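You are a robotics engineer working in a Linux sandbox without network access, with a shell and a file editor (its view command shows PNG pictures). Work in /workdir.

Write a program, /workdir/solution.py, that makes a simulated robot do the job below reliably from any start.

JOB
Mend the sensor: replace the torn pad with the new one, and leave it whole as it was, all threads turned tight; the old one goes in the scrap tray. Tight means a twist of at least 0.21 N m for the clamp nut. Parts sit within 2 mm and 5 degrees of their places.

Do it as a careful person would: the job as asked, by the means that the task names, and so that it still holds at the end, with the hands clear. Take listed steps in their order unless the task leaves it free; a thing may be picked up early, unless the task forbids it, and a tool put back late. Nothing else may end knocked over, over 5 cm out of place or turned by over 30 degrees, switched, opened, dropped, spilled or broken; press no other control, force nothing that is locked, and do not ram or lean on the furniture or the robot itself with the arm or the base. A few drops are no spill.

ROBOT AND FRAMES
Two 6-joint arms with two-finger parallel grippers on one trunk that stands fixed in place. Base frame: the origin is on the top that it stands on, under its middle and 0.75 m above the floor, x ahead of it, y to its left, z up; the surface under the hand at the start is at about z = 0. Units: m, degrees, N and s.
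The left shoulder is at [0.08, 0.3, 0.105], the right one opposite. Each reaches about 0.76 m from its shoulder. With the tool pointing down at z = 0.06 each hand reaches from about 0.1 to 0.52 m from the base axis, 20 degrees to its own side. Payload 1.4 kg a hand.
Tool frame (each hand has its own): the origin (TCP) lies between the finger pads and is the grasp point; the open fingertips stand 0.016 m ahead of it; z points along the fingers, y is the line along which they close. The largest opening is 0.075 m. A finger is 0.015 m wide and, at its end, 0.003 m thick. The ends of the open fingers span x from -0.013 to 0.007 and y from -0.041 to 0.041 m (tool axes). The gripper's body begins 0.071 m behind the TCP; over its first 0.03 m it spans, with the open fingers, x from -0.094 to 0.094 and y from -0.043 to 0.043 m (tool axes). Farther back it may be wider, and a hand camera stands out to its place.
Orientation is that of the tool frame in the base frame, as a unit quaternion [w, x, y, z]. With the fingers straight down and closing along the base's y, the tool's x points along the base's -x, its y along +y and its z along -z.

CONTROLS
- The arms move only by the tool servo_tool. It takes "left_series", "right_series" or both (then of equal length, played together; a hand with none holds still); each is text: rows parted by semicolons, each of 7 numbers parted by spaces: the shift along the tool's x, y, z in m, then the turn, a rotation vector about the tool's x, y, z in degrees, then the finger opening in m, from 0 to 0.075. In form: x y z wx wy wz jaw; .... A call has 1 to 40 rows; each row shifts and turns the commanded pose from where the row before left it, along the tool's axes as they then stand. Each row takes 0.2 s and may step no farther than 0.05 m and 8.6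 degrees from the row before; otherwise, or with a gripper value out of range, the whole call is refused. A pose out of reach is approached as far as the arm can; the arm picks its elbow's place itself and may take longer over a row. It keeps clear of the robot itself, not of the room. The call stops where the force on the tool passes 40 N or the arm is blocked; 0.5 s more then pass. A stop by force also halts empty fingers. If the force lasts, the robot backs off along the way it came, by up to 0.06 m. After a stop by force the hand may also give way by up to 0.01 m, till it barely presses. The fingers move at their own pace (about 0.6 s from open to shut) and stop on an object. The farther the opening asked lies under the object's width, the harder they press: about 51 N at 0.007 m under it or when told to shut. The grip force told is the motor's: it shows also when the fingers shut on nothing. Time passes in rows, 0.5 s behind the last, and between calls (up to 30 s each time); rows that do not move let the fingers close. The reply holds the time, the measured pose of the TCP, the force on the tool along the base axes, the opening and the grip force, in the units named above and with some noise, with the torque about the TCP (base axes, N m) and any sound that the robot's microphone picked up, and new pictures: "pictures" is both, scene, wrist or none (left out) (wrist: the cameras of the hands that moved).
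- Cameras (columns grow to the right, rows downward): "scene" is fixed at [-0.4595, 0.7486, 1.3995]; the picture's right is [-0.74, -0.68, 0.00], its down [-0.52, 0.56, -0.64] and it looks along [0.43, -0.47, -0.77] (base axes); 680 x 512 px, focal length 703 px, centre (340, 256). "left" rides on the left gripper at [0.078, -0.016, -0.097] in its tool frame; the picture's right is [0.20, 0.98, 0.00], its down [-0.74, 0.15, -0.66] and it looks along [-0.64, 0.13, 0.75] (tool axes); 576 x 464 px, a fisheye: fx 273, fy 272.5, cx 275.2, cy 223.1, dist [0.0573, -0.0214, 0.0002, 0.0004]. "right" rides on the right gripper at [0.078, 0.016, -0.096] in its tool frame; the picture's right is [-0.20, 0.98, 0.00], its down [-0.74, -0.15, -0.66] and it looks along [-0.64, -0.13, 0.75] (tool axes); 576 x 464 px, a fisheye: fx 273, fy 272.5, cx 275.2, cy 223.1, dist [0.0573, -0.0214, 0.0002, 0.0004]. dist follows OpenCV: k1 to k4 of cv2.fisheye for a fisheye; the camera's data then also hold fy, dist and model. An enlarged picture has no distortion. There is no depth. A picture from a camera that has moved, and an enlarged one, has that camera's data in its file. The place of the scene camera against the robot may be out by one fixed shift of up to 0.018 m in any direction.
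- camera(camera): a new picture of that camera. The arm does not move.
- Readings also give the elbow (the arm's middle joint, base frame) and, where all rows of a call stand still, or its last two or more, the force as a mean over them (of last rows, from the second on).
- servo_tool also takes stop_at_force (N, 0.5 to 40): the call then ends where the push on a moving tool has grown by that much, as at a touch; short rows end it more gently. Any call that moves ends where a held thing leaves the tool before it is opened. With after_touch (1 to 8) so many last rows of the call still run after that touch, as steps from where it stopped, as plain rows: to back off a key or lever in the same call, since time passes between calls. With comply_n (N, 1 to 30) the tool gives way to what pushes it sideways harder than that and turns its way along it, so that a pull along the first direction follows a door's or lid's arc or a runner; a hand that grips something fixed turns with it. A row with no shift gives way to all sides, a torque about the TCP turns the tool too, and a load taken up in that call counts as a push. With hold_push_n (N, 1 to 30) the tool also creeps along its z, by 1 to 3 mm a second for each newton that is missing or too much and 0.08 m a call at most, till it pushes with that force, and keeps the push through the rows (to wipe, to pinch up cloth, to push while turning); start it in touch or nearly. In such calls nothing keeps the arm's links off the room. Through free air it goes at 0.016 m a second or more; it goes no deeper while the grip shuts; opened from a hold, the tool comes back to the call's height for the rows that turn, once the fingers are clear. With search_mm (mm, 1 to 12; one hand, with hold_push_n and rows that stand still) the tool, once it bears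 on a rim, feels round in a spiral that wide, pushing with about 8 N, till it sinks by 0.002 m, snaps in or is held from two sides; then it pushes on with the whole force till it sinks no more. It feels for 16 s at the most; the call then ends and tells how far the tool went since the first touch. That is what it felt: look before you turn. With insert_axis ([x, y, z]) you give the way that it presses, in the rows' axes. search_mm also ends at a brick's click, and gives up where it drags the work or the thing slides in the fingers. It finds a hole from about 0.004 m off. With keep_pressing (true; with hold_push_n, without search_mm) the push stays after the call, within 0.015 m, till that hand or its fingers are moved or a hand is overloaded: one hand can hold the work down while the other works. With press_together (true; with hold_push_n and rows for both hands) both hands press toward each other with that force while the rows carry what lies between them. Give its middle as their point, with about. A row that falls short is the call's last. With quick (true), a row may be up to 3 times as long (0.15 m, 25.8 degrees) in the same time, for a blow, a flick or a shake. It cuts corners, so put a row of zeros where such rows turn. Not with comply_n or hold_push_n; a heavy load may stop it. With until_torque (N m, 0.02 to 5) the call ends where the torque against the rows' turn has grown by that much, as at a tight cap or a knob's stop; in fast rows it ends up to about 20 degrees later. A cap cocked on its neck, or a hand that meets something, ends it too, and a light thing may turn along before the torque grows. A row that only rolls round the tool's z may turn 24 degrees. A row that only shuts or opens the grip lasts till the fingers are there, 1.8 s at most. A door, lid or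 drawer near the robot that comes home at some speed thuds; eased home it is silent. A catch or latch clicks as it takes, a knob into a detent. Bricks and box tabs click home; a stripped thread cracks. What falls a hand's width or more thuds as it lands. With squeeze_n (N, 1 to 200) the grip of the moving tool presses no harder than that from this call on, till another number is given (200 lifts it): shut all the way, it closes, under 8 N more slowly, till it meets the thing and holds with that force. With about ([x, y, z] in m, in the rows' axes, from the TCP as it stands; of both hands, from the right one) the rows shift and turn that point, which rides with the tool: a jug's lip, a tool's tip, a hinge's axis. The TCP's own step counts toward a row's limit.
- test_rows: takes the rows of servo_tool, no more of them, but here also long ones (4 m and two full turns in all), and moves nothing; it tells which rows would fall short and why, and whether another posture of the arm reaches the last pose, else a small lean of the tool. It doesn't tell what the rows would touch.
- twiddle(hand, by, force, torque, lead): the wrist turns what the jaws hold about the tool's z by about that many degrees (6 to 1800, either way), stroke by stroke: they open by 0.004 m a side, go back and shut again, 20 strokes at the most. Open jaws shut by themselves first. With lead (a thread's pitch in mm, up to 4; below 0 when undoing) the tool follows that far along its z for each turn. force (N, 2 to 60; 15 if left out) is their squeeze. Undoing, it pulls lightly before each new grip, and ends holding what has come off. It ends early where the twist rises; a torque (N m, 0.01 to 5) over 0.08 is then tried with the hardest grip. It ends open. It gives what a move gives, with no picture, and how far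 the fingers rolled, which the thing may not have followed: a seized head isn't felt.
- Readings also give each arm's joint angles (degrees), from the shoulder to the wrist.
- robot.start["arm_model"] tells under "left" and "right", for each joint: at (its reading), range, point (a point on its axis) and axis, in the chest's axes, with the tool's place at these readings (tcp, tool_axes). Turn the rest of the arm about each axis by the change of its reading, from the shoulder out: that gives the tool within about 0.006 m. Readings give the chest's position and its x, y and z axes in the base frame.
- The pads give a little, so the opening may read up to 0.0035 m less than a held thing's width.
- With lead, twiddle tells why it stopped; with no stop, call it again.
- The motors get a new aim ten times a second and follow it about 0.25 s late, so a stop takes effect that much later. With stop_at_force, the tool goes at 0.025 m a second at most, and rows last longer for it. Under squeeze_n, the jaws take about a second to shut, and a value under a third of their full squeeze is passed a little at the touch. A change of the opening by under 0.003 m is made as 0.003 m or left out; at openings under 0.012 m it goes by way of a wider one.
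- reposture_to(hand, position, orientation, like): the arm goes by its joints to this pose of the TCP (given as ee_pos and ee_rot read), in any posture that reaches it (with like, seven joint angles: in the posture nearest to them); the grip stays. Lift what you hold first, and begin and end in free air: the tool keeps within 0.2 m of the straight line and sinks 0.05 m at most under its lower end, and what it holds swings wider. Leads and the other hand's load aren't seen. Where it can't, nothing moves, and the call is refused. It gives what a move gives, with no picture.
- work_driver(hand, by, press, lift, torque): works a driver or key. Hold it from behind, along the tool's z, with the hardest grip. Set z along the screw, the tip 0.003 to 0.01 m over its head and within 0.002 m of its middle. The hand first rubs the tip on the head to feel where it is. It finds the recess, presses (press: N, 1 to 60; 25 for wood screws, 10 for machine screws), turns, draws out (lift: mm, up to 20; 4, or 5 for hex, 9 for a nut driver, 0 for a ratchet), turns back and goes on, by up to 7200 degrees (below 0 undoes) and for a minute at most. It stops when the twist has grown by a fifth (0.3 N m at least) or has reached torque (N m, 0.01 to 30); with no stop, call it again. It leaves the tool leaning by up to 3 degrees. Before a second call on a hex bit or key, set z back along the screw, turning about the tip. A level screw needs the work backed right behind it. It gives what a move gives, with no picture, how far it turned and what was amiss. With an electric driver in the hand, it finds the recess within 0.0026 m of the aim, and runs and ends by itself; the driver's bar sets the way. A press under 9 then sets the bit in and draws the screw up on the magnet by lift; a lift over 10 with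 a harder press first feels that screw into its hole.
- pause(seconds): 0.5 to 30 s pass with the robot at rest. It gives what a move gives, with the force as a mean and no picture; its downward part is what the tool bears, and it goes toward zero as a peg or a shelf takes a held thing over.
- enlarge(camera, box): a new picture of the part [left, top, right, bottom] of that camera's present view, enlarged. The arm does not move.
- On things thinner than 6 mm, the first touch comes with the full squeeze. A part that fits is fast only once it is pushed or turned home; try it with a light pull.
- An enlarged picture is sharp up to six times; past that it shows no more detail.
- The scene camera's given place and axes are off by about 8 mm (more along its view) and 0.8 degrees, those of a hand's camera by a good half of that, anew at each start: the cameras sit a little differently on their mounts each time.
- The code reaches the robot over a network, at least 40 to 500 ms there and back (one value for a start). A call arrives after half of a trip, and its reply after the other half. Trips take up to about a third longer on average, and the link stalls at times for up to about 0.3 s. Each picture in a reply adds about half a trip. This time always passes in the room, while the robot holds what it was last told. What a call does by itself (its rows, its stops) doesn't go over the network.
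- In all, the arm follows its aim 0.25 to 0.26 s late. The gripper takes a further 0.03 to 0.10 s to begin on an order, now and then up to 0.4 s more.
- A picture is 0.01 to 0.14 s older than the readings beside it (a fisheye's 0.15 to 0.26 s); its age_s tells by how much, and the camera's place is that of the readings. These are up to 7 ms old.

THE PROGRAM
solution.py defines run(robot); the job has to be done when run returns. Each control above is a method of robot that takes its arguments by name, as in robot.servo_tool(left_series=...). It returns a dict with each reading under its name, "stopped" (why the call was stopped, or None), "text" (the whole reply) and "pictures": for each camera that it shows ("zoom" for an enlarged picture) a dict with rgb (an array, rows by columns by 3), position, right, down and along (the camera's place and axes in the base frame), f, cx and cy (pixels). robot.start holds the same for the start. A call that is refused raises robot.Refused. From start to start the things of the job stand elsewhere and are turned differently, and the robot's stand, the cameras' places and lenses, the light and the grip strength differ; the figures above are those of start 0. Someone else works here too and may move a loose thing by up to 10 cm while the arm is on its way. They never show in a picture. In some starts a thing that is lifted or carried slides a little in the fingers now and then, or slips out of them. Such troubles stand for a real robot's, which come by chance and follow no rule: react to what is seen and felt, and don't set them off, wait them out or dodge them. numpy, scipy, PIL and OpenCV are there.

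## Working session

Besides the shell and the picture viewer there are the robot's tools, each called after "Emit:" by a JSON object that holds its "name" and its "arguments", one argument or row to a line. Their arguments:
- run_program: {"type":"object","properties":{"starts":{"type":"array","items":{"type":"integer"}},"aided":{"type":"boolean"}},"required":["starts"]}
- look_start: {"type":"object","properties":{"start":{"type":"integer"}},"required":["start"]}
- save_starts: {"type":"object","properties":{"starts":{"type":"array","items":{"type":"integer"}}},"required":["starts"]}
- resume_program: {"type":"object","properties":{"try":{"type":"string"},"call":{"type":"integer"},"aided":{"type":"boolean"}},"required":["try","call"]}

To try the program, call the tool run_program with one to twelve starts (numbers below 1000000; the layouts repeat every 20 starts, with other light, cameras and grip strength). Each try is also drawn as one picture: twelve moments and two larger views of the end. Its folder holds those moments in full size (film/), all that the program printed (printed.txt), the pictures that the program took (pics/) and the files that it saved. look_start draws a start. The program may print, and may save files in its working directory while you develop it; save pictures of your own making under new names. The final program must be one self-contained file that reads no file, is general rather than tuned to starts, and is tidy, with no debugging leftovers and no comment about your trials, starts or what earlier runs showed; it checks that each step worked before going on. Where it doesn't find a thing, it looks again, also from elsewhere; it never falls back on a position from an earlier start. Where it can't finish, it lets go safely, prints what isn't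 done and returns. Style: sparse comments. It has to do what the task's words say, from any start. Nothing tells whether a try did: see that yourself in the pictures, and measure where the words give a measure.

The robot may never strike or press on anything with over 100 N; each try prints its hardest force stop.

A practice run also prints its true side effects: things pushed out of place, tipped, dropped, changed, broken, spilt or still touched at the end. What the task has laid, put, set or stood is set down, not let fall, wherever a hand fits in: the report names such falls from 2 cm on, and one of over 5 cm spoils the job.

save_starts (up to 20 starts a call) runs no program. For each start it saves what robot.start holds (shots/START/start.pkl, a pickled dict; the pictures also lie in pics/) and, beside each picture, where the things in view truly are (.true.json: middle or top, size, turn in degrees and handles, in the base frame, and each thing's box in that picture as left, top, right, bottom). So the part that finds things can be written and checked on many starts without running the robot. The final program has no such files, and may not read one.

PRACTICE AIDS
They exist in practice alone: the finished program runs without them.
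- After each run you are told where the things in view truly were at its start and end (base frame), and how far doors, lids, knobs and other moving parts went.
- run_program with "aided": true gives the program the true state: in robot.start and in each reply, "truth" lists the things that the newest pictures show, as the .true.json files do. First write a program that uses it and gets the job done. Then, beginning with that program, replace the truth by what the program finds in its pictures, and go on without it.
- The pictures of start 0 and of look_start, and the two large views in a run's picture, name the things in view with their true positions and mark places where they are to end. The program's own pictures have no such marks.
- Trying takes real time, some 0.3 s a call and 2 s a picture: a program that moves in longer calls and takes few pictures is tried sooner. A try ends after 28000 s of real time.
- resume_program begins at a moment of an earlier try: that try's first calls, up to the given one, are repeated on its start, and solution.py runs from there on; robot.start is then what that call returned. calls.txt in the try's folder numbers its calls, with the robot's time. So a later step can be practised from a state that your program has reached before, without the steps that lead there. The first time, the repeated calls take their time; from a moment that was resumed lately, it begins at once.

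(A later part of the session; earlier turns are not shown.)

```bash
cd /workdir; cat src/40_hand.py src/50_things.py
```

```text
# ---------------------------------------------------------------- one arm

JOINTS = [0, 1, 3, 4, 5, 6]
OPEN, TRAVEL = 0.075, 0.118
SLACK = np.repeat([1.5 * MM, 1.2 * DEG], 3)


class Hand:
    """Moves one arm in the frame of the table, correcting its readings by what its camera saw."""

    def __init__(self, robot, name):
        self.robot, self.name = robot, name
        start, model = robot.start, robot.start['arm_model'][name]
        chest = pose(start['chest position'], np.array(start['chest axes']).T)
        self.zero = np.radians(model['at'])[JOINTS]
        self.limits = np.radians(model['range'])[JOINTS]
        self.points = apply(chest, model['point'])[JOINTS]
        self.axes = unit(np.array(model['axis'])[JOINTS] @ chest[:3, :3].T)
        self.tool = chest @ pose(model['tcp'], Rotation.from_matrix(np.array(model['tool_axes']).T).as_matrix())
        self.base = self.points[0, :2]
        self.errors, self.offset, self.sightings = np.zeros(10), np.zeros(6), []
        self.note(start)
        self.command, self.jaw, self.held = self.read, OPEN, None
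        self.home = self.facing((self.base[0] + 0.16, self.base[1] * 1.45, 0.16))
        self.lens = Picture(start['pictures'][name])
        self.given_mount = self.mount = inv(self.read) @ self.lens.given

    def note(self, reply):
        q = reply[self.name + '_ee_rot']
        self.read = pose(reply[self.name + '_ee_pos'], Rotation.from_quat([*q[1:], q[0]]).as_matrix())
        self.width = reply[self.name + '_width']
        self.force = np.array(reply[self.name + '_contact_force'])
        self.torque = np.array(reply[self.name + '_torque'])
        return reply

    def chain(self, joints):
        """The tool's pose and the Jacobian at the TCP."""
        T, axes, points = np.eye(4), [], []
        for axis, point, turn in zip(self.axes, self.points, joints - self.zero):
            axes.append(T[:3, :3] @ axis)
            points.append(apply(T, point))
            R = cv2.Rodrigues(axis * turn)[0]
            T = T @ pose(point - R @ point, R)
        T = T @ self.tool
        return T, np.c_[np.cross(axes, T[:3, 3] - np.array(points)), axes].T

    def azimuth(self, T):
        return np.arctan2(*(T[:2, 3] - self.base)[::-1]) / DEG

    def facing(self, p, roll=0.0):
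        """Fingers down at a point, with the wrist turned from its middle by roll."""
        return downward(p, self.azimuth(pose(p)) + roll)

    def solve(self, T):
        joints = self.zero.copy()
        joints[0] = self.azimuth(T) * DEG * np.sign(self.axes[0, 2])
        joints[5] = wrap(heading(T) - self.azimuth(T)) * DEG * np.sign(self.axes[5, 2])
        for _ in range(30):
            now, J = self.chain(joints)
            miss = difference(T, now)
            if abs(miss).max() < 1e-6:
                return joints
            step = np.linalg.solve(J.T @ J + 1e-6 * np.eye(6), J.T @ miss)
            joints = joints + step / max(1.0, abs(step).max() / 0.4)
        return None

    def modelled(self, joints, errors):
        return pose(errors[6:9], yaw=errors[9] / DEG) @ self.chain(joints + errors[:6])[0]

    def corrected(self, joints):
        return displaced(self.modelled(joints, self.errors), self.offset)

    @property
    def pose(self):
        return self.corrected(self.solve(self.read))

    @property
    def aim(self):
        return self.corrected(self.solve(self.command))

    def joints_for(self, T):
        joints = self.solve(inv(pose(self.errors[6:9], yaw=self.errors[9] / DEG)) @ displaced(T, -self.offset))
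        return None if joints is None else joints - self.errors[:6]

    def margin(self, T):
        """Degrees left to the nearest joint limit."""
        joints = self.joints_for(T)
        if joints is None:
            return -90.0
        return min((joints - self.limits[:, 0]).min(), (self.limits[:, 1] - joints).min()) / DEG

    def leaned(self, T, angle):
        """T with the fingers swung away from the arm's base."""
        axis = apply(pose(yaw=self.azimuth(T)), [0, -1, 0])
        return displaced(T, np.r_[0, 0, 0, axis * angle * DEG])

    def command_for(self, T):
        """The command that brings the tool to T, leaning outward where the wrist cannot bend enough."""
        for _ in range(25):
            joints = self.joints_for(T)
            excess = 10.0 if joints is None else (joints[3] - self.limits[3, 1]) / DEG + 2
            if excess <= 0:
                break
            T = self.leaned(T, excess * 0.4 + 0.05)
        if self.margin(T) < 1.2:
            raise Failed('a place is out of the %s arm\'s reach' % self.name)
        return self.chain(joints)[0]

    def learn(self, picture, T, place):
        """Refit the joints' errors to a thing at a known place, seen at T; the rest becomes an offset."""
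        seen = place @ inv(T) @ inv(self.mount)
        others = [item for item in self.sightings if abs(item[0] - picture.joints).max() > 6 * DEG]
        self.sightings = others[-11:] + [(picture.joints, seen)]
        sigma = np.repeat([1 * MM, 0.35 * DEG], 3)
        prior = np.r_[[2.5 * DEG] * 6, 15 * MM, 15 * MM, 2 * MM, 3 * DEG]

        def misfit(errors):
            return np.concatenate([difference(tool, self.modelled(joints, errors)) / sigma
                                   for joints, tool in self.sightings] + [errors / prior])
        self.errors = least_squares(misfit, self.errors, x_scale=prior, max_nfev=4).x
        self.offset = difference(seen, self.modelled(picture.joints, self.errors))
        picture.pose = seen @ self.mount

    def send(self, commands, **options):
        """Play commanded poses as rows."""
        rows, last = [], self.command
        for T in commands:
            x, first = untwist(inv(last) @ T), last
            n = int(max(np.linalg.norm(x[:3]) / 0.045, np.linalg.norm(x[3:]) / DEG / (24 if options.get('quick') else 8.4))) + 1
            for k in range(1, n + 1):
                row = untwist(inv(last) @ first @ twist(x * k / n))
                rows.append(' '.join('%.6f' % v for v in (*row[:3], *row[3:] / DEG, self.jaw)))
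                last = first @ twist(x * k / n)
        for first in range(0, len(rows), 40):
            reply = self.note(self.robot.servo_tool(**{self.name + '_series': ';'.join(rows[first:first + 40])}, **options))
            self.command = self.read if reply['stopped'] else last
            if self.held and not self.gripping:
                part, self.held = self.held, None
                part.pose, part.doubted = self.pose @ part.hold, True
                raise Retry('the %s slipped out of the fingers' % part.name)
            if reply['stopped']:
                raise Retry('the %s arm was stopped: %s' % (self.name, reply['stopped']))

    @property
    def gripping(self):
        return self.width > self.jaw + 0.6 * MM

    def line(self, start, goal, step):
        """Poses along a line that bends round the arm's base; the wrist turns the way that its joint allows."""
        first, last = (pose(yaw=-self.azimuth(T)) @ pose(R=T[:3, :3]) for T in (start, goal))
        roll = heading(last) - heading(first)
        lean = untwist(inv(pose(yaw=roll) @ first) @ last)[3:]
        foot = np.r_[self.base, 0]
        a, b = start[:3, 3] - foot, goal[:3, 3] - foot
        nearest = min(0.2, np.hypot(*a[:2]), np.hypot(*b[:2]))
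        n = int(max(np.linalg.norm(b - a) / step, np.hypot(roll, np.linalg.norm(lean) / DEG) / 7.5)) + 1
        path = []
        for k in np.arange(1, n + 1) / n:
            p = a + (b - a) * k
            p[:2] *= max(nearest / np.hypot(*p[:2]), 1.0)
            path.append(pose(foot + p, yaw=self.azimuth(pose(foot + p)) + roll * k) @ first @ twist(np.r_[0, 0, 0, lean * k]))
        return path

    def follow(self, path, **options):
        self.send([self.command_for(T) for T in path], **options)

    def move(self, goal, step=0.03, rest=2):
        """Move through free air. What the arm then lacks, beyond its slack, is booked to the command."""
        self.follow(self.line(self.aim, goal, step) + [goal] * rest)
        lag = untwist(inv(self.command) @ self.read)
        self.command = self.command @ twist(lag - np.clip(lag, -SLACK, SLACK))

    def travel(self, goal):
        """Straight up, across and straight down."""
        start = self.aim
        gap = np.linalg.norm(difference(goal, start) * [1, 1, 0, 0.05, 0.05, 0.05])
        if gap > 0.02 or min(start[2, 3], goal[2, 3]) > TRAVEL:
            if start[2, 3] < TRAVEL - 3 * MM:
                self.move(lifted(start, TRAVEL - start[2, 3]), 0.008, 1)
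            self.move(lifted(goal, max(TRAVEL - goal[2, 3], 0)))
            if goal[2, 3] >= TRAVEL:
                return
        self.move(goal, 0.008)

    def withdraw(self):
        if np.linalg.norm((self.aim - self.home)[:3, 3]) > 0.04:
            self.travel(self.home)

    def nudge(self, x):
        """Shift and turn the command by x, given in the table's axes."""
        goal = displaced(self.aim, x)
        self.follow(self.line(self.aim, goal, 0.003) + [goal])

    def settle(self, T, within=0.5 * MM, tries=6):
        """Close in on T against the joints' friction."""
        for _ in range(tries):
            x = difference(T, self.pose)
            if np.linalg.norm(x[:3]) < within and np.linalg.norm(x[3:]) < 0.3 * DEG + within * 8:
                break
            if np.linalg.norm(difference(self.aim, self.pose)[:3]) > 6 * MM:
                raise Retry('the %s hand met something' % self.name)
            self.nudge(x * 0.9)

    def feel(self, way, limit, step=2 * MM):
        """Go up (1) or down (-1) until something holds the hand back; tells whether it did."""
        start, behind = self.pose[2, 3], 0.0
        while way * (self.pose[2, 3] - start) < limit:
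            z = self.pose[2, 3]
            self.nudge([0, 0, way * step, 0, 0, 0])
            behind = max(behind + step - way * (self.pose[2, 3] - z), 0.0)
            if behind > 2.2 * MM and (-way * self.force[2] > 5 or behind > 5 * MM):
                return True
        return False

    def wiggle(self, radius, turn):
        """Rub a circle around the present aim, turning to and fro."""
        aim, phase = self.aim, np.arange(14) * np.pi / 4
        path = [displaced(aim, np.r_[radius * np.cos(a), radius * np.sin(a), 0, 0, 0, turn * DEG * np.sin(0.6 * a)]) for a in phase]
        self.follow(path + [aim, aim])

    def relax(self):
        """Take the sideways strain off what the hand holds."""
        self.nudge(difference(self.pose, self.aim) * [0.7, 0.7, 0.4, 0.5, 0.5, 0.5])

    def viewpoint(self, point, height=0.16):
        """A tool pose from which the camera has a free view of a point."""
        azimuth, distance = self.azimuth(pose(point)), np.linalg.norm(point[:2] - self.base)
        radius = np.clip(distance - 0.02, 0.17, 0.35)
        lean = np.arctan2(distance - radius + 0.08, height + 0.1 - point[2]) / DEG - 27
        return self.leaned(self.facing(apply(pose((*self.base, 0), yaw=azimuth), [radius, 0, height])), max(lean, 0))

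    def grip(self, jaw):
        self.jaw = jaw
        self.send([self.command])

    def look(self, point=None, radius=None):
        """A picture from the hand's camera, enlarged to the surroundings of a point if one is given."""
        if point is None:
            data = self.robot.camera(camera=self.name)['pictures'][self.name]
        else:
            P = apply(inv(self.pose @ self.mount), point)
            half = np.clip(self.lens.f[0] * radius / np.linalg.norm(P), 50, 180)
            middle = np.clip(self.lens.project(P), half, self.lens.size - half)
            box = [int(v) for v in (*(middle - half), *(middle + half))]
            data = self.robot.enlarge(camera=self.name, box=box)['pictures']['zoom']
        return self.prepare(data)

    def prepare(self, data):
        picture = Picture(data)
        picture.joints = self.solve(picture.given @ inv(self.given_mount))
        picture.pose = self.corrected(picture.joints) @ self.mount
        for hull in (on_finger(FINGER_HULL, -1, self.width), on_finger(FINGER_HULL, 1, self.width), GRIPPER_HULL):
            picture.block(apply(inv(self.mount), np.array(hull) * MM))
        return picture

    def find_fingers(self):
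        """Tell from the fingers' outlines how the camera sits on the hand."""
        picture = self.look(apply(self.pose, [0, 0, 0.005]), 0.06)
        picture.blocked[:] = 0
        model, guess = finger_model(self.width), inv(self.given_mount)
        starts = [guess @ pose(np.array([x, y, z]) * MM)
                  for x, z in ((0, 0), (4, 4), (-4, -4), (4, -4), (-4, 4)) for y in (-4, 0, 4)]
        rough = max((Match(picture, model, T, spread(5, 5, 0.05, 0.05), (14, 7, 3)) for T in starts), key=lambda m: m.quality)
        match = Match(picture, model, rough.T, spread(3, 3, 0.3, 0.3), (4, 2, 2))
        if match.quality < 0.7:
            return False
        self.mount = inv(match.T)
        return True


# ---------------------------------------------------------------- the things

class Thing:
    """Found roughly by a template on a plan view, then exactly by its edges. Its origin is at its foot.

    levels are the heights at which it may stand, rough is how far off the template may be (mm).
    """
    levels, yaws, rough, view, enough = (0,), range(0, 180, 6), 22, 0.075, (0.62, 35)
    pose, seated, doubted = None, False, False

    def __init__(self, name, shape):
        self.name, self.shape = name, shape

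    def middle(self, T):
        return apply(T, [0, 0, self.shape.top * 0.7])

    def candidates(self, picture):
        found, kept = [], []
        for level in self.levels:
            plan = Plan(picture, level * MM + self.shape.top)
            found += plan.peaks(self.feature(plan), self.template, self.yaws)
        for _, T in sorted(found, key=lambda item: -item[0]):
            ray = unit(T[:3, 3] - picture.pose[:3, 3])
            if all(np.linalg.norm(ray - other) > 0.04 for _, other in kept):
                kept.append((lifted(T, -self.shape.top), ray))
        return [T for T, _ in kept[:4]]

    def measure(self, picture, guess, doubt):
        """The pose in the camera's frame, or None. doubt tells how far off the guess may be (mm)."""
        T, model = inv(picture.pose) @ guess, self.model()
        pixels = doubt * MM * picture.f[0] / np.linalg.norm(T[:3, 3])
        reaches = [reach for reach in (24, 12) if reach < 1.5 * pixels] + [6, 3, 2]
        best = Match(picture, model, T, self.spread(doubt), reaches)
        for a in range(45, 360, 90):
            if best.quality < 0.85 or doubt > 10:
                start = T @ pose(apply(pose(yaw=a), [0.6 * doubt * MM, 0, 0]))
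                best = max(best, Match(picture, model, start, self.spread(doubt), reaches), key=lambda m: m.count)
        return best.T if best.quality > self.enough[0] and best.count > self.enough[1] else None

    def spread(self, doubt):
        return spread(doubt, doubt, doubt / 3, doubt / 2)


class Tray(Thing):
    view = 0.13

    def __init__(self):
        super().__init__('scrap tray', Prism(140, 110, 8, 0, 25))

    def feature(self, plan):
        return plan.red()

    def template(self, xy):
        gap = self.shape.distance(xy) / MM
        return gap < -2, (gap > 4) & (gap < 15)

    def measure(self, picture, guess, doubt):
        plan = Plan(picture, self.shape.top * 0.6)
        score, T = max(plan.peaks(plan.red(), self.template, self.yaws), key=lambda item: item[0], default=(0, None))
        return inv(picture.pose) @ lifted(T, -plan.height) if score > 0.45 else None


class Part(Thing):
    """A thing that is handled. grips maps the hand's turn on it to its width there.

    tip is the fingertips' height over its foot, squeeze how far under its width the jaws are sent,
    entry how far it sinks once it meets its seat (all mm). turns are the ways round that it fits.
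    """
    levels, turns, leans = (0, 15, 50), (0, 180), (0, -8, 8, -15, 15, -22, 22)

    def __init__(self, name, shape, seat, seated=True):
        super().__init__(name, shape)
        self.seat, self.seated, self.hold = pose(np.array(seat) * MM), seated, None

    def grasp(self, turn, lean):
        height = (self.tip + 6 * abs(np.sin(lean * DEG))) * MM
        return pose((0, 0, height), yaw=turn) @ twist([0, 0, 0, 0, lean * DEG, 0]) @ DOWN @ pose((0, 0, -TIP * MM))

    def sits(self, T, slack=1.0):
        """Whether a pose in the sensor's frame is that of the part in its seat."""
        miss = (T - self.seat)[:3, 3] / MM
        return max(np.hypot(*miss[:2]), abs(miss[2]), tilt_of(T) / 2, abs(wrap(yaw_of(T), 180)) / 2) < 1.8 * slack


class Frame(Part):
    grips, tip, squeeze, entry = {0: 54, 180: 54}, 2.0, 4.0, STUD_TOP - BODY_TOP

    def __init__(self):
        super().__init__('clamp frame', Prism(120, 54, 3, 0, FRAME_HEIGHT), (0, 0, BODY_TOP))

    def model(self):
        return frame_model()

    def feature(self, plan):
        return plan.blue()

    def template(self, xy):
        gap, window = self.shape.distance(xy) / MM, Prism(42, 32, 0, 0, 0).distance(xy) / MM
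        return (gap < -1) & (window > 1), (gap > 4) & (gap < 12) | (window < -3)


class Nut(Part):
    """engaged counts its turns on the stud."""
    grips, tip, squeeze, entry = dict.fromkeys(range(0, 360, 30), 27.5), 4.0, 3.5, STUD_TOP - THREAD_TOP
    turns, leans, yaws, rough, view = range(0, 360, 30), (0,), (0,), 12, 0.06

    def __init__(self, side):
        super().__init__('clamp nut', disc(28, 0, NUT_HEIGHT), (side * STUD_X, 0, FRAME_TOP))
        self.tight = False

    @property
    def engaged(self):
        return (THREAD_TOP - self.seat[2, 3] / MM) / THREAD_PITCH

    @engaged.setter
    def engaged(self, turns):
        self.seat[2, 3] = (THREAD_TOP - turns * THREAD_PITCH) * MM

    def sits(self, T, slack=1.0):
        miss = (T - self.seat)[:3, 3] / MM
        return max(np.hypot(*miss[:2]), abs(miss[2]) * 0.8) < 2.5 * slack

    def model(self):
        return nut_model()

    def feature(self, plan):
        return plan.edges() * 1.6

    def template(self, xy):
        r = np.linalg.norm(xy, axis=-1) / MM
        return (abs(r - 13.8) < 0.9) + 2.0 * (abs(r - 3.1) < 0.9), abs(r - 8.5) < 2.5

    def spread(self, doubt):
        return spread(doubt, doubt, doubt, 0.01)


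class Pad(Part):
    grips, tip, squeeze, entry = {0: 30, 90: 40, 180: 30, 270: 40}, 9.0, 3.2, BODY_TOP - POCKET_FLOOR
    rough, view = 50, 0.038

    def __init__(self, torn):
        super().__init__('torn pad' if torn else 'new pad', Prism(50, 40, 0, 0, PAD_HEIGHT), (0, 0, POCKET_FLOOR), torn)
        self.torn = torn

    def candidates(self, picture):
        """Places that tile the view: the dots show only in an enlarged picture."""
        ahead = pose((*picture.pose[:2, 3], 0), yaw=np.arctan2(picture.pose[1, 2], picture.pose[0, 2]) / DEG)
        return [ahead @ pose((x, y, 0.008)) for x in (0.11, 0.0) for y in (0, -0.12, 0.12)]

    def measure(self, picture, guess, doubt):
        near = inv(picture.pose) @ guess
        for T in pads_in(picture, guess[2, 3] + PAD_HEIGHT * MM, near if doubt < 5 else None):
            place = picture.pose @ T
            if self.is_torn(picture, T) == self.torn and tilt_of(place) < 40 and abs(place[2, 3] - guess[2, 3]) < 0.06:
                return T if T[:3, 0] @ near[:3, 0] > 0 else T @ pose(yaw=180)
        return None

    @staticmethod
    def is_torn(picture, T):
        """A tear shows as dark and light between the dots."""
        ij = np.moveaxis(np.mgrid[-3.5:4:0.5, -2.5:3], 0, -1)
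        P = np.dstack([ij * DOT_PITCH, np.full(ij.shape[:2], PAD_HEIGHT)]) * MM
        shade = np.log(picture.sample(picture.project(apply(T, P))).mean(-1) + 10)
        return (abs(shade - np.median(shade, 1, keepdims=True))[:, 1:-1] > 0.3).sum() > 4


class Sensor(Thing):
    view, enough = 0.09, (0.47, 80)

    def __init__(self, frame, nuts):
        super().__init__('sensor', Prism(120, 54, 3, 0, FRAME_TOP))
        self.frame, self.nuts = frame, nuts

    def model(self):
        model = base_model(bare=not self.frame.seated) + Model([], [Prism(40, 30, 3, BODY_TOP, POCKET_FLOOR + PAD_HEIGHT)])
        if self.frame.seated:
            model += frame_model(BODY_TOP, 0.4, holes=False)
        for nut in self.nuts:
            x = nut.seat[0, 3] / MM
            if not nut.seated:
                model += stud_model(FRAME_TOP if self.frame.seated else BODY_TOP, x)
            elif abs(nut.engaged - THREAD_TURNS) < 0.01:
                model += nut_model(FRAME_TOP, x)
            else:
                model += Model([], [disc(29, FRAME_TOP, THREAD_TOP + NUT_HEIGHT, (x, 0))])
        return model

    def feature(self, plan):
        return plan.blue() if self.frame.seated else plan.dark()

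    def template(self, xy):
        if self.frame.seated:
            return self.frame.template(xy)
        gap = self.shape.distance(xy) / MM
        return (gap < -3) & (abs(xy[..., 0]) > 0.027), (gap > 10) & (gap < 22)
```

```bash
cd /workdir; sed -n 1,290p src/60_job.py
```

```text
# ---------------------------------------------------------------- the job

LOOKOUTS = [np.array([x, y, 0.0]) for x in (0.2, 0.36) for y in (0, 0.17, -0.17, 0.34, -0.34, 0.48, -0.48)]
GRID = np.moveaxis(np.mgrid[0:400, -440:440], 0, -1) * CELL
NUT_OPEN, NUT_LIGHT, NUT_FIRM = 0.046, 0.025, 0.018
TIGHT = 0.42


class Job:
    def __init__(self, robot):
        self.hands = [Hand(robot, name) for name in ('left', 'right')]
        self.frame, self.nuts, self.old, self.new = Frame(), [Nut(-1), Nut(1)], Pad(torn=True), Pad(torn=False)
        self.sensor, self.tray = Sensor(self.frame, self.nuts), Tray()
        self.things = [self.sensor, self.tray, self.frame, *self.nuts, self.old, self.new]
        self.bare = np.zeros(GRID.shape[:2], bool)

    def place(self, thing):
        return self.sensor.pose @ thing.seat if thing.seated else thing.pose

    def holder(self, part):
        return next((hand for hand in self.hands if hand.held is part), None)

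    def lying(self, but=None):
        return [thing for thing in self.things
                if thing is not but and thing.pose is not None and not thing.seated and not self.holder(thing)]

    def go(self, hand, goal):
        for other in self.hands:
            if other is not hand:
                other.withdraw()
        hand.travel(goal)

    # ------------------------------------------------------------ looking

    def look(self, hand, thing=None, guess=None, doubt=0):
        picture = hand.look() if thing is None else hand.look(thing.middle(guess), thing.view + doubt * MM)
        if hand.held and hand.held is not thing:
            picture.block(apply(inv(hand.mount) @ hand.held.hold, hand.held.shape.corners()), 8)
        return picture

    def see(self, hand, thing, guess, doubt):
        picture = self.look(hand, thing, guess, doubt)
        return picture, thing.measure(picture, guess, doubt)

    def survey(self, hand, point):
        """Take a wide picture and note where the table is bare."""
        self.go(hand, hand.viewpoint(point))
        picture = self.look(hand)
        if hand.sightings:
            plan = Plan(picture, 0.0)
            ij = ((plan.xy - GRID[0, 0]) / CELL).round().astype(int)
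            known = plan.seen & ((ij >= 0) & (ij < self.bare.shape)).all(-1)
            self.bare[tuple(ij[known].T)] = plan.bare()[known]
        return picture

    def search(self, thing, near, hands):
        """Look from one place after another, the nearest first."""
        for point in [near] + sorted(LOOKOUTS, key=lambda p: np.linalg.norm(p - near)):
            hand = min(hands, key=lambda hand: np.linalg.norm(point[:2] - hand.base))
            for guess in thing.candidates(self.survey(hand, point)):
                picture, T = self.see(hand, thing, guess, thing.rough)
                if T is not None and not self.is_twin(thing, picture.pose @ T):
                    return hand, picture, T
        raise Failed('the %s is nowhere to be seen' % thing.name)

    def is_twin(self, thing, T):
        return thing in self.nuts and any(nut is not thing and np.linalg.norm((self.place(nut) - T)[:2, 3]) < 0.02
                                          for nut in self.nuts)

    def find(self, thing, near):
        hand, picture, T = self.search(thing, np.array([*near[:2], 0.0]), self.hands)
        thing.doubted = False
        if thing is self.sensor:
            return self.learn(hand, picture, T)
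        thing.pose, thing.seated = picture.pose @ T, False
        if isinstance(thing, Part) and np.linalg.norm((thing.pose - self.sensor.pose @ thing.seat)[:2, 3]) < 0.012:
            self.go(hand, hand.facing((*thing.pose[:2, 3], TRAVEL)))
            self.inspect(hand, thing)

    def learn(self, hand, picture, T):
        """Take in a sighting of the sensor: a small miss is the arm's, a large one means that it was moved."""
        known = self.sensor.pose
        if known is not None and (picture.pose @ T)[:3, 0] @ known[:3, 0] < 0:
            T = T @ pose(yaw=180)
        yaw = yaw_of(picture.pose @ T)
        seen = pose((*(picture.pose[:3, 3] - apply(pose(yaw=yaw), inv(T)[:3, 3]))[:2], 0), yaw=yaw)
        limit = 0.05 if not hand.sightings else 0.02 if len(hand.sightings) < 4 else 0.01
        if known is None or np.linalg.norm(difference(seen, known) * [1, 1, 0, 0, 0, 0.12]) > limit:
            self.sensor.pose = seen
        hand.learn(picture, T, self.sensor.pose)
        return self.sensor.pose is known

    def sight(self, hand):
        """Correct the hand's pose by the sensor."""
        for doubt in (6, 20):
            picture, T = self.see(hand, self.sensor, self.sensor.pose, doubt)
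            if T is not None and self.learn(hand, picture, T):
                return
            if T is not None:
                raise Retry('the sensor has been moved')
        self.sensor.doubted = True
        raise Retry('the sensor is not where it was')

    def locate(self, hand, thing, doubts=(8, 20)):
        """Measure a thing anew where it is thought to be; tells how far off that was."""
        guess = self.place(thing)
        for doubt in doubts:
            picture, T = self.see(hand, thing, guess, doubt)
            if T is not None and not self.is_twin(thing, picture.pose @ T):
                thing.pose = picture.pose @ T
                return np.linalg.norm((thing.pose - guess)[:2, 3])
        thing.pose, thing.seated, thing.doubted = guess, False, True
        raise Retry('the %s is not where it was' % thing.name)

    def inspect(self, hand, part, slack=1.0):
        """Tell by sight whether a part is in its seat."""
        self.sight(hand)
        self.locate(hand, part)
        part.seated = part.sits(inv(self.sensor.pose) @ part.pose, slack)
        return part.seated

    def check_hold(self, hand):
        """Measure how the part lies in the fingers."""
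        part = hand.held
        for doubt in (4, 12):
            _, T = self.see(hand, part, hand.pose @ part.hold, doubt)
            if T is not None:
                part.hold = hand.mount @ T
                return True
        return False

    # ------------------------------------------------------------ planning

    def ease(self, hand, T, part=None, opening=0.0, lift=0.02):
        """How well the hand can work at a pose, in degrees left to its joints; below zero it cannot."""
        wrist = apply(T, np.array(WRIST_HULL) * MM)
        if np.hypot(*wrist[:, :2].T).min() < 0.05 or np.linalg.norm(T[:2, 3] - hand.base) > 0.62:
            return -1.0
        ease = min(hand.margin(T) - 3, hand.margin(lifted(T, lift)) + 1, 15)
        if ease > 0 and part and not part.seated:
            hull = np.vstack([wrist] + [apply(T, on_finger(FINGER_HULL, side, opening) * MM) for side in (-1, 1)])
            for thing, shape in [(thing, thing.shape) for thing in self.lying(part)] + [(self.sensor, PLATE)]:
                P = apply(inv(thing.pose), hull)
                ease = min([ease, *np.maximum(shape.distance(P[P[:, 2] < shape.top, :2]) / MM, 0.1)])
        return ease / (1 + 20 * max(wrist[:, 0].max() - 0.44, 0)) if ease > 0 else ease

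    def plan(self, part, goals=()):
        """The best hand, turn and lean for taking a part to one of the goals, or None."""
        best, choice = 0.0, None
        for lean in part.leans:
            for hand in sorted(self.hands, key=lambda hand: np.linalg.norm(self.place(part)[:2, 3] - hand.base)):
                for turn, width in part.grips.items():
                    grasp, worth = part.grasp(turn, lean), 1 / (1 + abs(lean) / 12) / width
                    if 15 * worth > best:
                        ease = self.ease(hand, self.place(part) @ grasp, part, width * MM + 0.017)
                        if goals and ease * worth > best:
                            ease = min(ease, max(self.ease(hand, goal @ grasp) for goal in goals))
                        if ease * worth > best:
                            best, choice = ease * worth, (hand, turn, lean)
        return choice

    def best_goal(self, hand, goals):
        """Of the poses for the held part, the index of the one that suits the arm best, or None."""
        tools = [goal @ inv(hand.held.hold) for goal in goals]
        eases = [self.ease(hand, T) - abs(wrap(heading(T) - hand.azimuth(T))) / 1000 for T in tools]
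        return int(np.argmax(eases)) if max(eases) > -0.5 else None

    def free_spot(self, hands, part):
        """The nearest bare place to the sensor where the hands can put a part and take it again."""
        free = self.bare & (PLATE.distance(apply(inv(self.sensor.pose), np.dstack([GRID, 0 * self.bare]))[..., :2]) > 0.02)
        for thing in self.lying(part):
            free &= thing.shape.distance(apply(inv(thing.pose), np.dstack([GRID, 0 * self.bare]))[..., :2]) > 0.02
        room = cv2.distanceTransform(free.astype(np.uint8), cv2.DIST_L2, 5) * CELL - np.linalg.norm(part.shape.half)
        good = (room > 0.008) & (np.linalg.norm(GRID, axis=-1) > 0.18) & (GRID[..., 0] > 0.13) & (GRID[..., 0] < 0.37)
        for hand in hands:
            reach = np.linalg.norm(GRID - hand.base, axis=-1)
            good &= (reach > 0.17) & (reach < (0.34 if len(hands) == 1 else 0.43))
        cost = np.linalg.norm(GRID - self.sensor.pose[:2, 3], axis=-1) - 4 * np.minimum(room, 0.03)
        return GRID[good][cost[good].argmin()] if good.any() else None

    # ------------------------------------------------------------ handling

    def take(self, part, hand, turn, lean):
        grasp, width = part.grasp(turn, lean), part.grips[turn] * MM
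        hand.jaw = width + 0.017
        for height in (0.045, 0.02):
            self.go(hand, self.place(part) @ pose((0, 0, height)) @ grasp)
            before = self.place(part)
            if part.seated:
                self.inspect(hand, part, 1.5)
            else:
                self.locate(hand, part)
            if np.linalg.norm(difference(self.place(part), before) * [1, 1, 0, 0, 0, 0.07]) > 0.02:
                raise Retry('the %s lies otherwise than it did' % part.name)
        goal = self.place(part) @ grasp
        hand.move(goal, 0.004, 1)
        hand.settle(goal, 0.8 * MM)
        hand.grip(width - part.squeeze * MM)
        if not hand.gripping or hand.width > width + 0.003:
            hand.grip(width + 0.017)
            raise Retry('the fingers did not close on the %s' % part.name)
        seated, part.hold = part.seated, inv(hand.pose) @ self.place(part)
        hand.held, part.seated = part, False
        if seated and hand.feel(1, (part.entry + 3) * MM, 3 * MM):
            hand.wiggle(1.5 * MM, 1.0)
            if hand.feel(1, (part.entry + 3) * MM):
                raise Failed('the %s is stuck' % part.name)

    def fetch(self, part, goals):
        """Get a part into a hand that reaches one of the goals, by way of the other hand if need be."""
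        hand = self.holder(part)
        if hand and self.best_goal(hand, goals) is None:
            self.park(hand, self.hands)
        if not self.holder(part):
            choice = self.plan(part, goals)
            if choice is None:
                self.park(self.lift(part), self.hands)
                choice = self.plan(part, goals)
            if choice is None:
                raise Failed('no hand can bring the %s to its place' % part.name)
            self.take(part, *choice)
        return self.holder(part)

    def lift(self, part):
        if not self.holder(part):
            choice = self.plan(part)
            if choice is None:
                raise Failed('the %s is out of reach' % part.name)
            self.take(part, *choice)
        return self.holder(part)

    def release(self, hand):
        part, hand.held = hand.held, None
        part.pose = hand.pose @ part.hold
        hand.relax()
        hand.grip(min(hand.width + 0.018, OPEN))
        hand.move(lifted(hand.aim, 0.028), 0.005)

    def set_down(self, hand, point):
        """Lower the held part by touch; tells whether it came to rest at the point's height."""
        part = hand.held
        goals = [pose(point, yaw=yaw) for yaw in range(0, 360, 30)]
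        best = self.best_goal(hand, goals)
        if best is None:
            return False
        self.go(hand, lifted(goals[best], 0.04) @ inv(part.hold))
        self.check_hold(hand)
        hand.move(lifted(goals[best], 0.012) @ inv(part.hold), 0.005)
        if not hand.feel(-1, 0.03) or (hand.pose @ part.hold)[2, 3] > point[2] + 0.008:
            return False
        self.release(hand)
        self.locate(hand, part)
        return True

    def park(self, hand, hands):
        """Lay the held part on the bare table, where all of the given hands reach it."""
        near = np.mean([hand.home[:2, 3] for hand in hands], 0)
        for point in sorted(LOOKOUTS, key=lambda p: np.linalg.norm(p[:2] - near))[:5]:
            spot = self.free_spot(hands, hand.held)
            if spot is not None:
                self.survey(hand, np.r_[spot, 0])
                spot = self.free_spot(hands, hand.held)
            if spot is None:
                self.survey(hand, point)
            elif self.set_down(hand, (*spot, 0)):
                return
            else:
                self.bare[np.linalg.norm(GRID - spot, axis=-1) < 0.03] = False
        raise Failed('there is no room for the %s' % hand.held.name)

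    def insert(self, part):
        """Bring a part into its seat and keep hold of it."""
        seats = [part.seat @ pose(yaw=turn) for turn in part.turns]
        hand = self.fetch(part, [self.sensor.pose @ seat for seat in seats])
        best = self.best_goal(hand, [self.sensor.pose @ seat for seat in seats])
        if best is None:
            raise Retry('the %s lies badly in the fingers' % part.name)

        def tool(height):
            return lifted(self.sensor.pose @ seats[best], height * MM) @ inv(part.hold)
        for height in (STUD_TOP + 15 - part.seat[2, 3] / MM, part.entry + 7, part.entry + 3):
            self.go(hand, tool(height))
            if not self.check_hold(hand):
                self.park(hand, [hand])
                raise Retry('the %s could not be made out in the fingers' % part.name)
            self.sight(hand)
        hand.settle(tool(part.entry + 1.5), 0.35 * MM)
        for radius in (1.2, 2.0, 2.8, None):
            hand.feel(-1, (part.entry + 8) * MM, 1.5 * MM)
            if (hand.pose @ part.hold)[2, 3] < part.seat[2, 3] + min(part.entry / 2, 2.5) * MM:
```

```bash
cd /workdir; sed -n 290,540p src/60_job.py; cat dev/full.py dev/build.sh dev/stub.sh dev/lg.sh dev/ed.py
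```

```text
            if (hand.pose @ part.hold)[2, 3] < part.seat[2, 3] + min(part.entry / 2, 2.5) * MM:
                return hand
            if radius:
                hand.relax()
                hand.wiggle(radius * MM, radius)
        raise Retry('the %s does not go in' % part.name)

    # ------------------------------------------------------------ threads

    def over_nut(self, hand, nut, roll, rise=0.0):
        """The hand on a nut, with the fingertips above the pad."""
        height = max(nut.seat[2, 3] / MM + nut.tip, POCKET_FLOOR + PAD_HEIGHT + 2) + TIP + rise
        return hand.facing((*(self.sensor.pose @ nut.seat)[:2, 3], height * MM), roll)

    def swing(self, hand, nut):
        """The widest range through which the hand can roll on a nut."""
        best, low = (0, 0), None
        for roll in range(-110, 111, 10):
            T = self.over_nut(hand, nut, roll)
            T[2, 3] = (THREAD_TOP + nut.tip + TIP) * MM
            if self.ease(hand, T, lift=0.0) <= 0:
                low = None
            elif low is None:
                low = roll
            elif roll - low > best[1] - best[0]:
                best = low, roll
        return best

    def reach_nut(self, nut, way):
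        """Put the open fingers round a nut, ready to undo it (way 1) or do it up (-1)."""
        hands = sorted(self.hands, key=lambda hand: np.linalg.norm(self.place(nut)[:2, 3] - hand.base))
        hand, swing = max(((hand, self.swing(hand, nut)) for hand in hands), key=lambda item: np.ptp(item[1]))
        if np.ptp(swing) < 30:
            raise Failed('a clamp nut is out of reach')
        first, last = swing[::way]
        hand.jaw = NUT_OPEN
        for roll in (last, (first + last) / 2, first):
            self.go(hand, self.over_nut(hand, nut, roll, 24))
            self.sight(hand)
        hand.move(self.over_nut(hand, nut, first), 0.004)
        return hand, first, last

    def stroke(self, hand, nut, end):
        """Roll the hand round a nut; if it grips, it follows the thread."""
        start = hand.aim
        roll = wrap(heading(start) - hand.azimuth(start))
        turns = (end - roll) / 360 * hand.gripping
        first, last = (start[2, 3], start[2, 3] + turns * THREAD_PITCH * MM)
        if not hand.gripping:
            last = self.over_nut(hand, nut, end)[2, 3]
        n, xy = int(abs(end - roll) / 12) + 1, self.place(nut)[:2, 3]
        hand.follow([hand.facing((*xy, first + (last - first) * k), roll + (end - roll) * k)
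                     for k in np.minimum(np.arange(1, n + 2) / n, 1)], quick=True)
        nut.engaged = np.clip(nut.engaged - turns, -0.5, THREAD_TURNS + 0.5)

    def regrip(self, hand, nut, roll, jaw):
        if hand.gripping:
            hand.grip(NUT_OPEN)
            self.stroke(hand, nut, roll)
        self.sight(hand)
        hand.settle(self.over_nut(hand, nut, roll), 1.2 * MM, 2)
        hand.grip(jaw)
        if not 0.0255 < hand.width < 0.03:
            hand.grip(NUT_OPEN)
            nut.pose, nut.doubted = self.place(nut), True
            raise Retry('the fingers did not close on a clamp nut')

    def comes_off(self, hand, nut):
        """Pull lightly on a nut. If it is free, it stays in the hand."""
        aim, nut.hold = hand.aim, inv(hand.pose) @ self.place(nut)
        if hand.feel(1, 0.007):
            hand.follow([aim, aim])
            return False
        hand.held, nut.seated, nut.engaged = nut, False, 0.0
        return True

    def undo(self, nut):
        hand, first, last = self.reach_nut(nut, 1)
        for count in range(int(12 * 360 / (last - first))):
            self.regrip(hand, nut, first, NUT_LIGHT if count else NUT_FIRM)
            self.stroke(hand, nut, last)
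            if nut.engaged < 0.2 and self.comes_off(hand, nut):
                return
        raise Failed('a clamp nut does not come off')

    def start_thread(self, nut):
        nut.engaged = 0.0
        hand = self.insert(nut)
        hand.relax()
        hand.held, nut.seated = None, True
        self.stroke(hand, nut, self.swing(hand, nut)[0])
        hand.grip(NUT_OPEN)

    def do_up(self, nut):
        """Run a nut down with a light grip, then tighten it in small steps. Drag is what a free nut takes."""
        hand, first, last = self.reach_nut(nut, -1)
        drags, caught = [], False
        while nut.engaged < THREAD_TURNS + 0.3:
            self.regrip(hand, nut, first, NUT_LIGHT)
            self.stroke(hand, nut, last)
            if len(drags) > 1 and hand.torque[2] > np.median(drags) + 0.17:
                break
            drags.append(hand.torque[2])
            if not caught and self.comes_off(hand, nut):
                raise Retry('a clamp nut did not catch its thread')
            caught = True
        drag = np.clip(np.median(drags), 0.0, 0.3) if drags else 0.15
        for _ in range(4):
            self.regrip(hand, nut, first, NUT_FIRM)
            roll = first
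            while roll > last and hand.torque[2] < drag + TIGHT:
                roll -= 4 if hand.torque[2] > drag + 0.1 else 8
                self.stroke(hand, nut, roll)
            if hand.torque[2] >= drag + TIGHT:
                hand.nudge([0, 0, 0, 0, 0, difference(hand.pose, hand.aim)[5]])
                hand.grip(NUT_OPEN)
                hand.move(lifted(hand.aim, 0.024), 0.005)
                nut.engaged = THREAD_TURNS
                if not self.inspect(hand, nut):
                    raise Failed('a clamp nut jammed before it was down')
                nut.tight = True
                return
        raise Failed('a clamp nut does not get tight')

    # ------------------------------------------------------------ steps

    def wake(self, hand):
        """Tell how the hand's camera sits, and how the arm's readings err."""
        for point in sorted(LOOKOUTS, key=lambda p: np.linalg.norm(p[:2] - hand.base))[:5]:
            if hand.find_fingers():
                break
            self.go(hand, hand.viewpoint(point))
        else:
            raise Failed('the %s camera does not show the fingers' % hand.name)
        between = np.r_[np.mean([hand.base for hand in self.hands], 0) + [0.2, 0], 0]
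        self.learn(*self.search(self.sensor, between if self.sensor.pose is None else self.sensor.pose[:3, 3], [hand]))
        for roll in (-55, 55):
            self.go(hand, hand.viewpoint(self.sensor.middle(self.sensor.pose), 0.135) @ pose(yaw=roll))
            self.sight(hand)

    def prepare(self):
        for hand in self.hands:
            hand.withdraw()
        for hand in self.hands:
            if len(hand.sightings) < 3:
                self.wake(hand)
        for thing, hand in ((self.tray, self.hands[1]), (self.new, self.hands[0])):
            if thing.pose is None:
                self.find(thing, hand.base + [0.27, 0])

    def in_the_way(self, part):
        return PLATE.distance(apply(inv(self.sensor.pose) @ part.pose, part.shape.corners())[:, :2]).min() < 0.003

    def remove(self, part):
        if part.seated and part in self.nuts:
            self.undo(part)
        if part.seated or self.holder(part) or self.in_the_way(part):
            hand = self.lift(part)
            self.park(hand, [hand])

    def scrapped(self):
        return not (self.old.seated or self.holder(self.old)) and \
            self.tray.shape.distance(apply(inv(self.tray.pose), self.old.pose[:3, 3])[:2]) < -0.022

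    def scrap(self):
        if not self.scrapped():
            hand = self.fetch(self.old, [self.tray.pose @ pose((0, 0, TRAY_FLOOR * MM), yaw=a) for a in range(0, 360, 45)])
            for height in (0.16, TRAVEL):
                self.go(hand, hand.viewpoint(self.tray.pose[:3, 3] * [1, 1, 0], height))
                self.locate(hand, self.tray)
            if not self.set_down(hand, (*self.tray.pose[:2, 3], TRAY_FLOOR * MM)):
                raise Retry('the torn pad did not get down to the floor of the tray')
            hand.move(lifted(hand.aim, 0.05))
            self.locate(hand, self.tray)
        if not self.scrapped():
            raise Retry('the torn pad is not in the tray')

    def fit(self, part):
        if not part.seated:
            hand = self.insert(part)
            self.release(hand)
            part.seated = True
            if not self.inspect(hand, part):
                raise Retry('the %s is not in its seat' % part.name)

    def fasten(self, nut):
        if not nut.seated:
            self.start_thread(nut)
        self.do_up(nut)

    def recover(self):
        """Free the fingers of a nut that is on its stud, and find what has gone astray."""
        for hand in self.hands:
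            if hand.gripping and not hand.held:
                hand.grip(min(hand.width + 0.018, OPEN))
        for thing in self.things:
            if thing.doubted:
                self.find(thing, thing.pose[:2, 3])

    def attempt(self, step, *things):
        for _ in range(8):
            try:
                self.recover()
                return step(*things)
            except Retry as trouble:
                print('Trying again:', trouble)
        raise Failed('the step went wrong again and again')

    def leave(self):
        """Lay down what is still held and take the hands away."""
        for hand in self.hands:
            for action in (lambda: hand.held and self.park(hand, [hand]),
                           lambda: hand.held and hand.feel(-1, 0.2, 4 * MM) and self.release(hand),
                           lambda: hand.held or hand.grip(min(max(hand.jaw, hand.width + 0.018 * hand.gripping), OPEN)),
                           hand.withdraw):
                try:
                    action()
                except (Failed, Retry) as trouble:
                    print('While leaving:', trouble)

    def mend(self):
        steps = [('find the parts', self.prepare),
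                 ('take off the first nut', self.remove, self.nuts[0]),
                 ('take off the second nut', self.remove, self.nuts[1]),
                 ('take off the frame', self.remove, self.frame),
                 ('put the torn pad in the tray', self.scrap),
                 ('fit the new pad', self.fit, self.new),
                 ('fit the frame', self.fit, self.frame),
                 ('tighten the first nut', self.fasten, self.nuts[0]),
                 ('tighten the second nut', self.fasten, self.nuts[1])]
        try:
            while steps:
                self.attempt(*steps[0][1:])
                steps.pop(0)
            print('The sensor is mended.')
        except Failed as trouble:
            print('Gave up: %s. Not done: %s.' % (trouble, ', '.join(step[0] for step in steps)))
        self.leave()


def run(robot):
    Job(robot).mend()
"""Dev only: runs sol.Job with tracing."""
import sol, functools, time, cv2, numpy as np
from dbg import *
R=[None]; D=[0]; LAST=[]; N=[0]
def name(a):
    if isinstance(a,(sol.Thing,sol.Hand)): return a.name+(('+' if a.seat[0,3]>0 else '-') if isinstance(a,sol.Nut) else '')
    if isinstance(a,np.ndarray) and a.shape==(4,4): return '[%.1f %.1f %.1f y%.1f t%.1f]'%(*a[:3,3]*1000,yaw_of(a),tilt_of(a))
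    if isinstance(a,np.ndarray): return str(a.round(3))
    if isinstance(a,(list,tuple)): return '('+','.join(name(x) for x in a[:3])+')' if len(a)<4 else '(..)'
    if isinstance(a,(float,np.floating)): return '%.4g'%a
    if isinstance(a,sol.Picture): return 'pic'
    return str(a)
def log(*a): print('%4d %6.1f'%(R[0].n,R[0].clock),' '*D[0]+' '.join(str(x) for x in a))
def st(h): return 'at %s lag %s w %.1f F %s M %s'%(name(h.pose@DOWN),sx(difference(h.aim,h.pose)).round(1),h.width*1000,h.force,h.torque)
def trace(cls,n,before=True,after=None):
    f=getattr(cls,n)
    @functools.wraps(f)
    def g(self,*a,**k):
        if before: log(n,*[name(x) for x in a])
        D[0]+=1
        try: r=f(self,*a,**k)
        finally: D[0]-=1
        if after: log(n,*([] if before else [name(x) for x in a]),'->',name(r) if r is not None else '',after(self,a,r))
        return r
    setattr(cls,n,g)
for n in 'find search take park set_down insert undo do_up start_thread wake remove scrap fit fasten leave release reach_nut'.split():
    if hasattr(sol.Job,n): trace(sol.Job,n)
for n in 'plan free_spot inspect swing comes_off'.split(): trace(sol.Job,n,False,lambda s,a,r:'')
trace(sol.Job,'stroke',False,lambda s,a,r:'eng %.2f '%a[1].engaged+st(a[0]))
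for n in 'feel settle wiggle'.split(): trace(sol.Hand,n,False,lambda s,a,r:st(s))
trace(sol.Hand,'find_fingers',False,lambda s,a,r:show(inv(s.given_mount)@s.mount))
_grip=sol.Hand.grip
def grip(s,jaw):
    _grip(s,jaw)
    if s.gripping: log('grip %.1f'%(jaw*1000),st(s))
sol.Hand.grip=grip
_init=sol.Match.__init__
def init(s,*a,**k): _init(s,*a,**k); LAST.append(s)
sol.Match.__init__=init
_see=sol.Job.see
def see(s,hand,thing,guess,doubt):
    LAST.clear(); t=time.process_time(); pic,T=_see(s,hand,thing,guess,doubt)
    m=max(LAST,key=lambda m:m.count) if LAST else None
    mid=pose((0,0,thing.shape.top))
    log('see',hand.name[0],name(thing),doubt,'q %.2f n %d'%(m.quality,m.count) if m else '','NONE' if T is None else 'innov %s'%show(inv(guess@mid)@pic.pose@T@mid).round(1),'' if T is None else name(pic.pose@T),'cpu %.1f'%(time.process_time()-t))
    im=draw(m) if m else pic.rgb.astype(np.uint8).copy()
    if not m and T is not None:
        for u in pic.project(apply(T,thing.shape.corners()[:len(thing.shape.corners())//2])): cv2.circle(im,tuple(u.round().astype(int).tolist()),2,(0,255,0),-1)
    cv2.imwrite('s%04d.jpg'%R[0].n,im[...,::-1],[cv2.IMWRITE_JPEG_QUALITY,85])
    return pic,T
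sol.Job.see=see
def run(robot):
    R[0]=robot; sol.run(robot); log('END')
#!/bin/bash
cat /workdir/src/[0-9]*.py > /workdir/sol.py
#!/bin/bash
# stub.sh MODULE [RUN CALL]
A=""; [ -n "$2" ] && A=",'$2',$3"
cat > /workdir/solution.py <<F
import sys
sys.path[:0]=['/workdir/dev','/workdir']
import harness, $1
def run(robot): harness.go(robot,$1.run$A)
F
#!/bin/bash
# lg.sh RUN FROM TO : log lines between two call numbers
awk -v a=${2:-0} -v b=${3:-99999} '{ if ($1+0>0 || $1=="0") n=$1+0; if (n>=a && n<=b) print }' /workdir/runs/$1/out.txt | sed 's/  */ /g; s/\[ /[/g; s/ cpu 0\.[0-4]$//' | cut -c1-${W:-170}
class F:
    def __init__(s,p): s.p='/workdir/src/'+p; s.s=open(s.p).read()
    def rep(s,a,b):
        assert s.s.count(a)==1,(s.s.count(a),a)
        s.s=s.s.replace(a,b)
    def cut(s,a,b,new):
        i=s.s.index(a); j=s.s.index(b,i+1); s.s=s.s[:i]+new+s.s[j:]
    def __enter__(s): return s
    def __exit__(s,e,*a):
        if e is None: open(s.p,'w').write(s.s)
```

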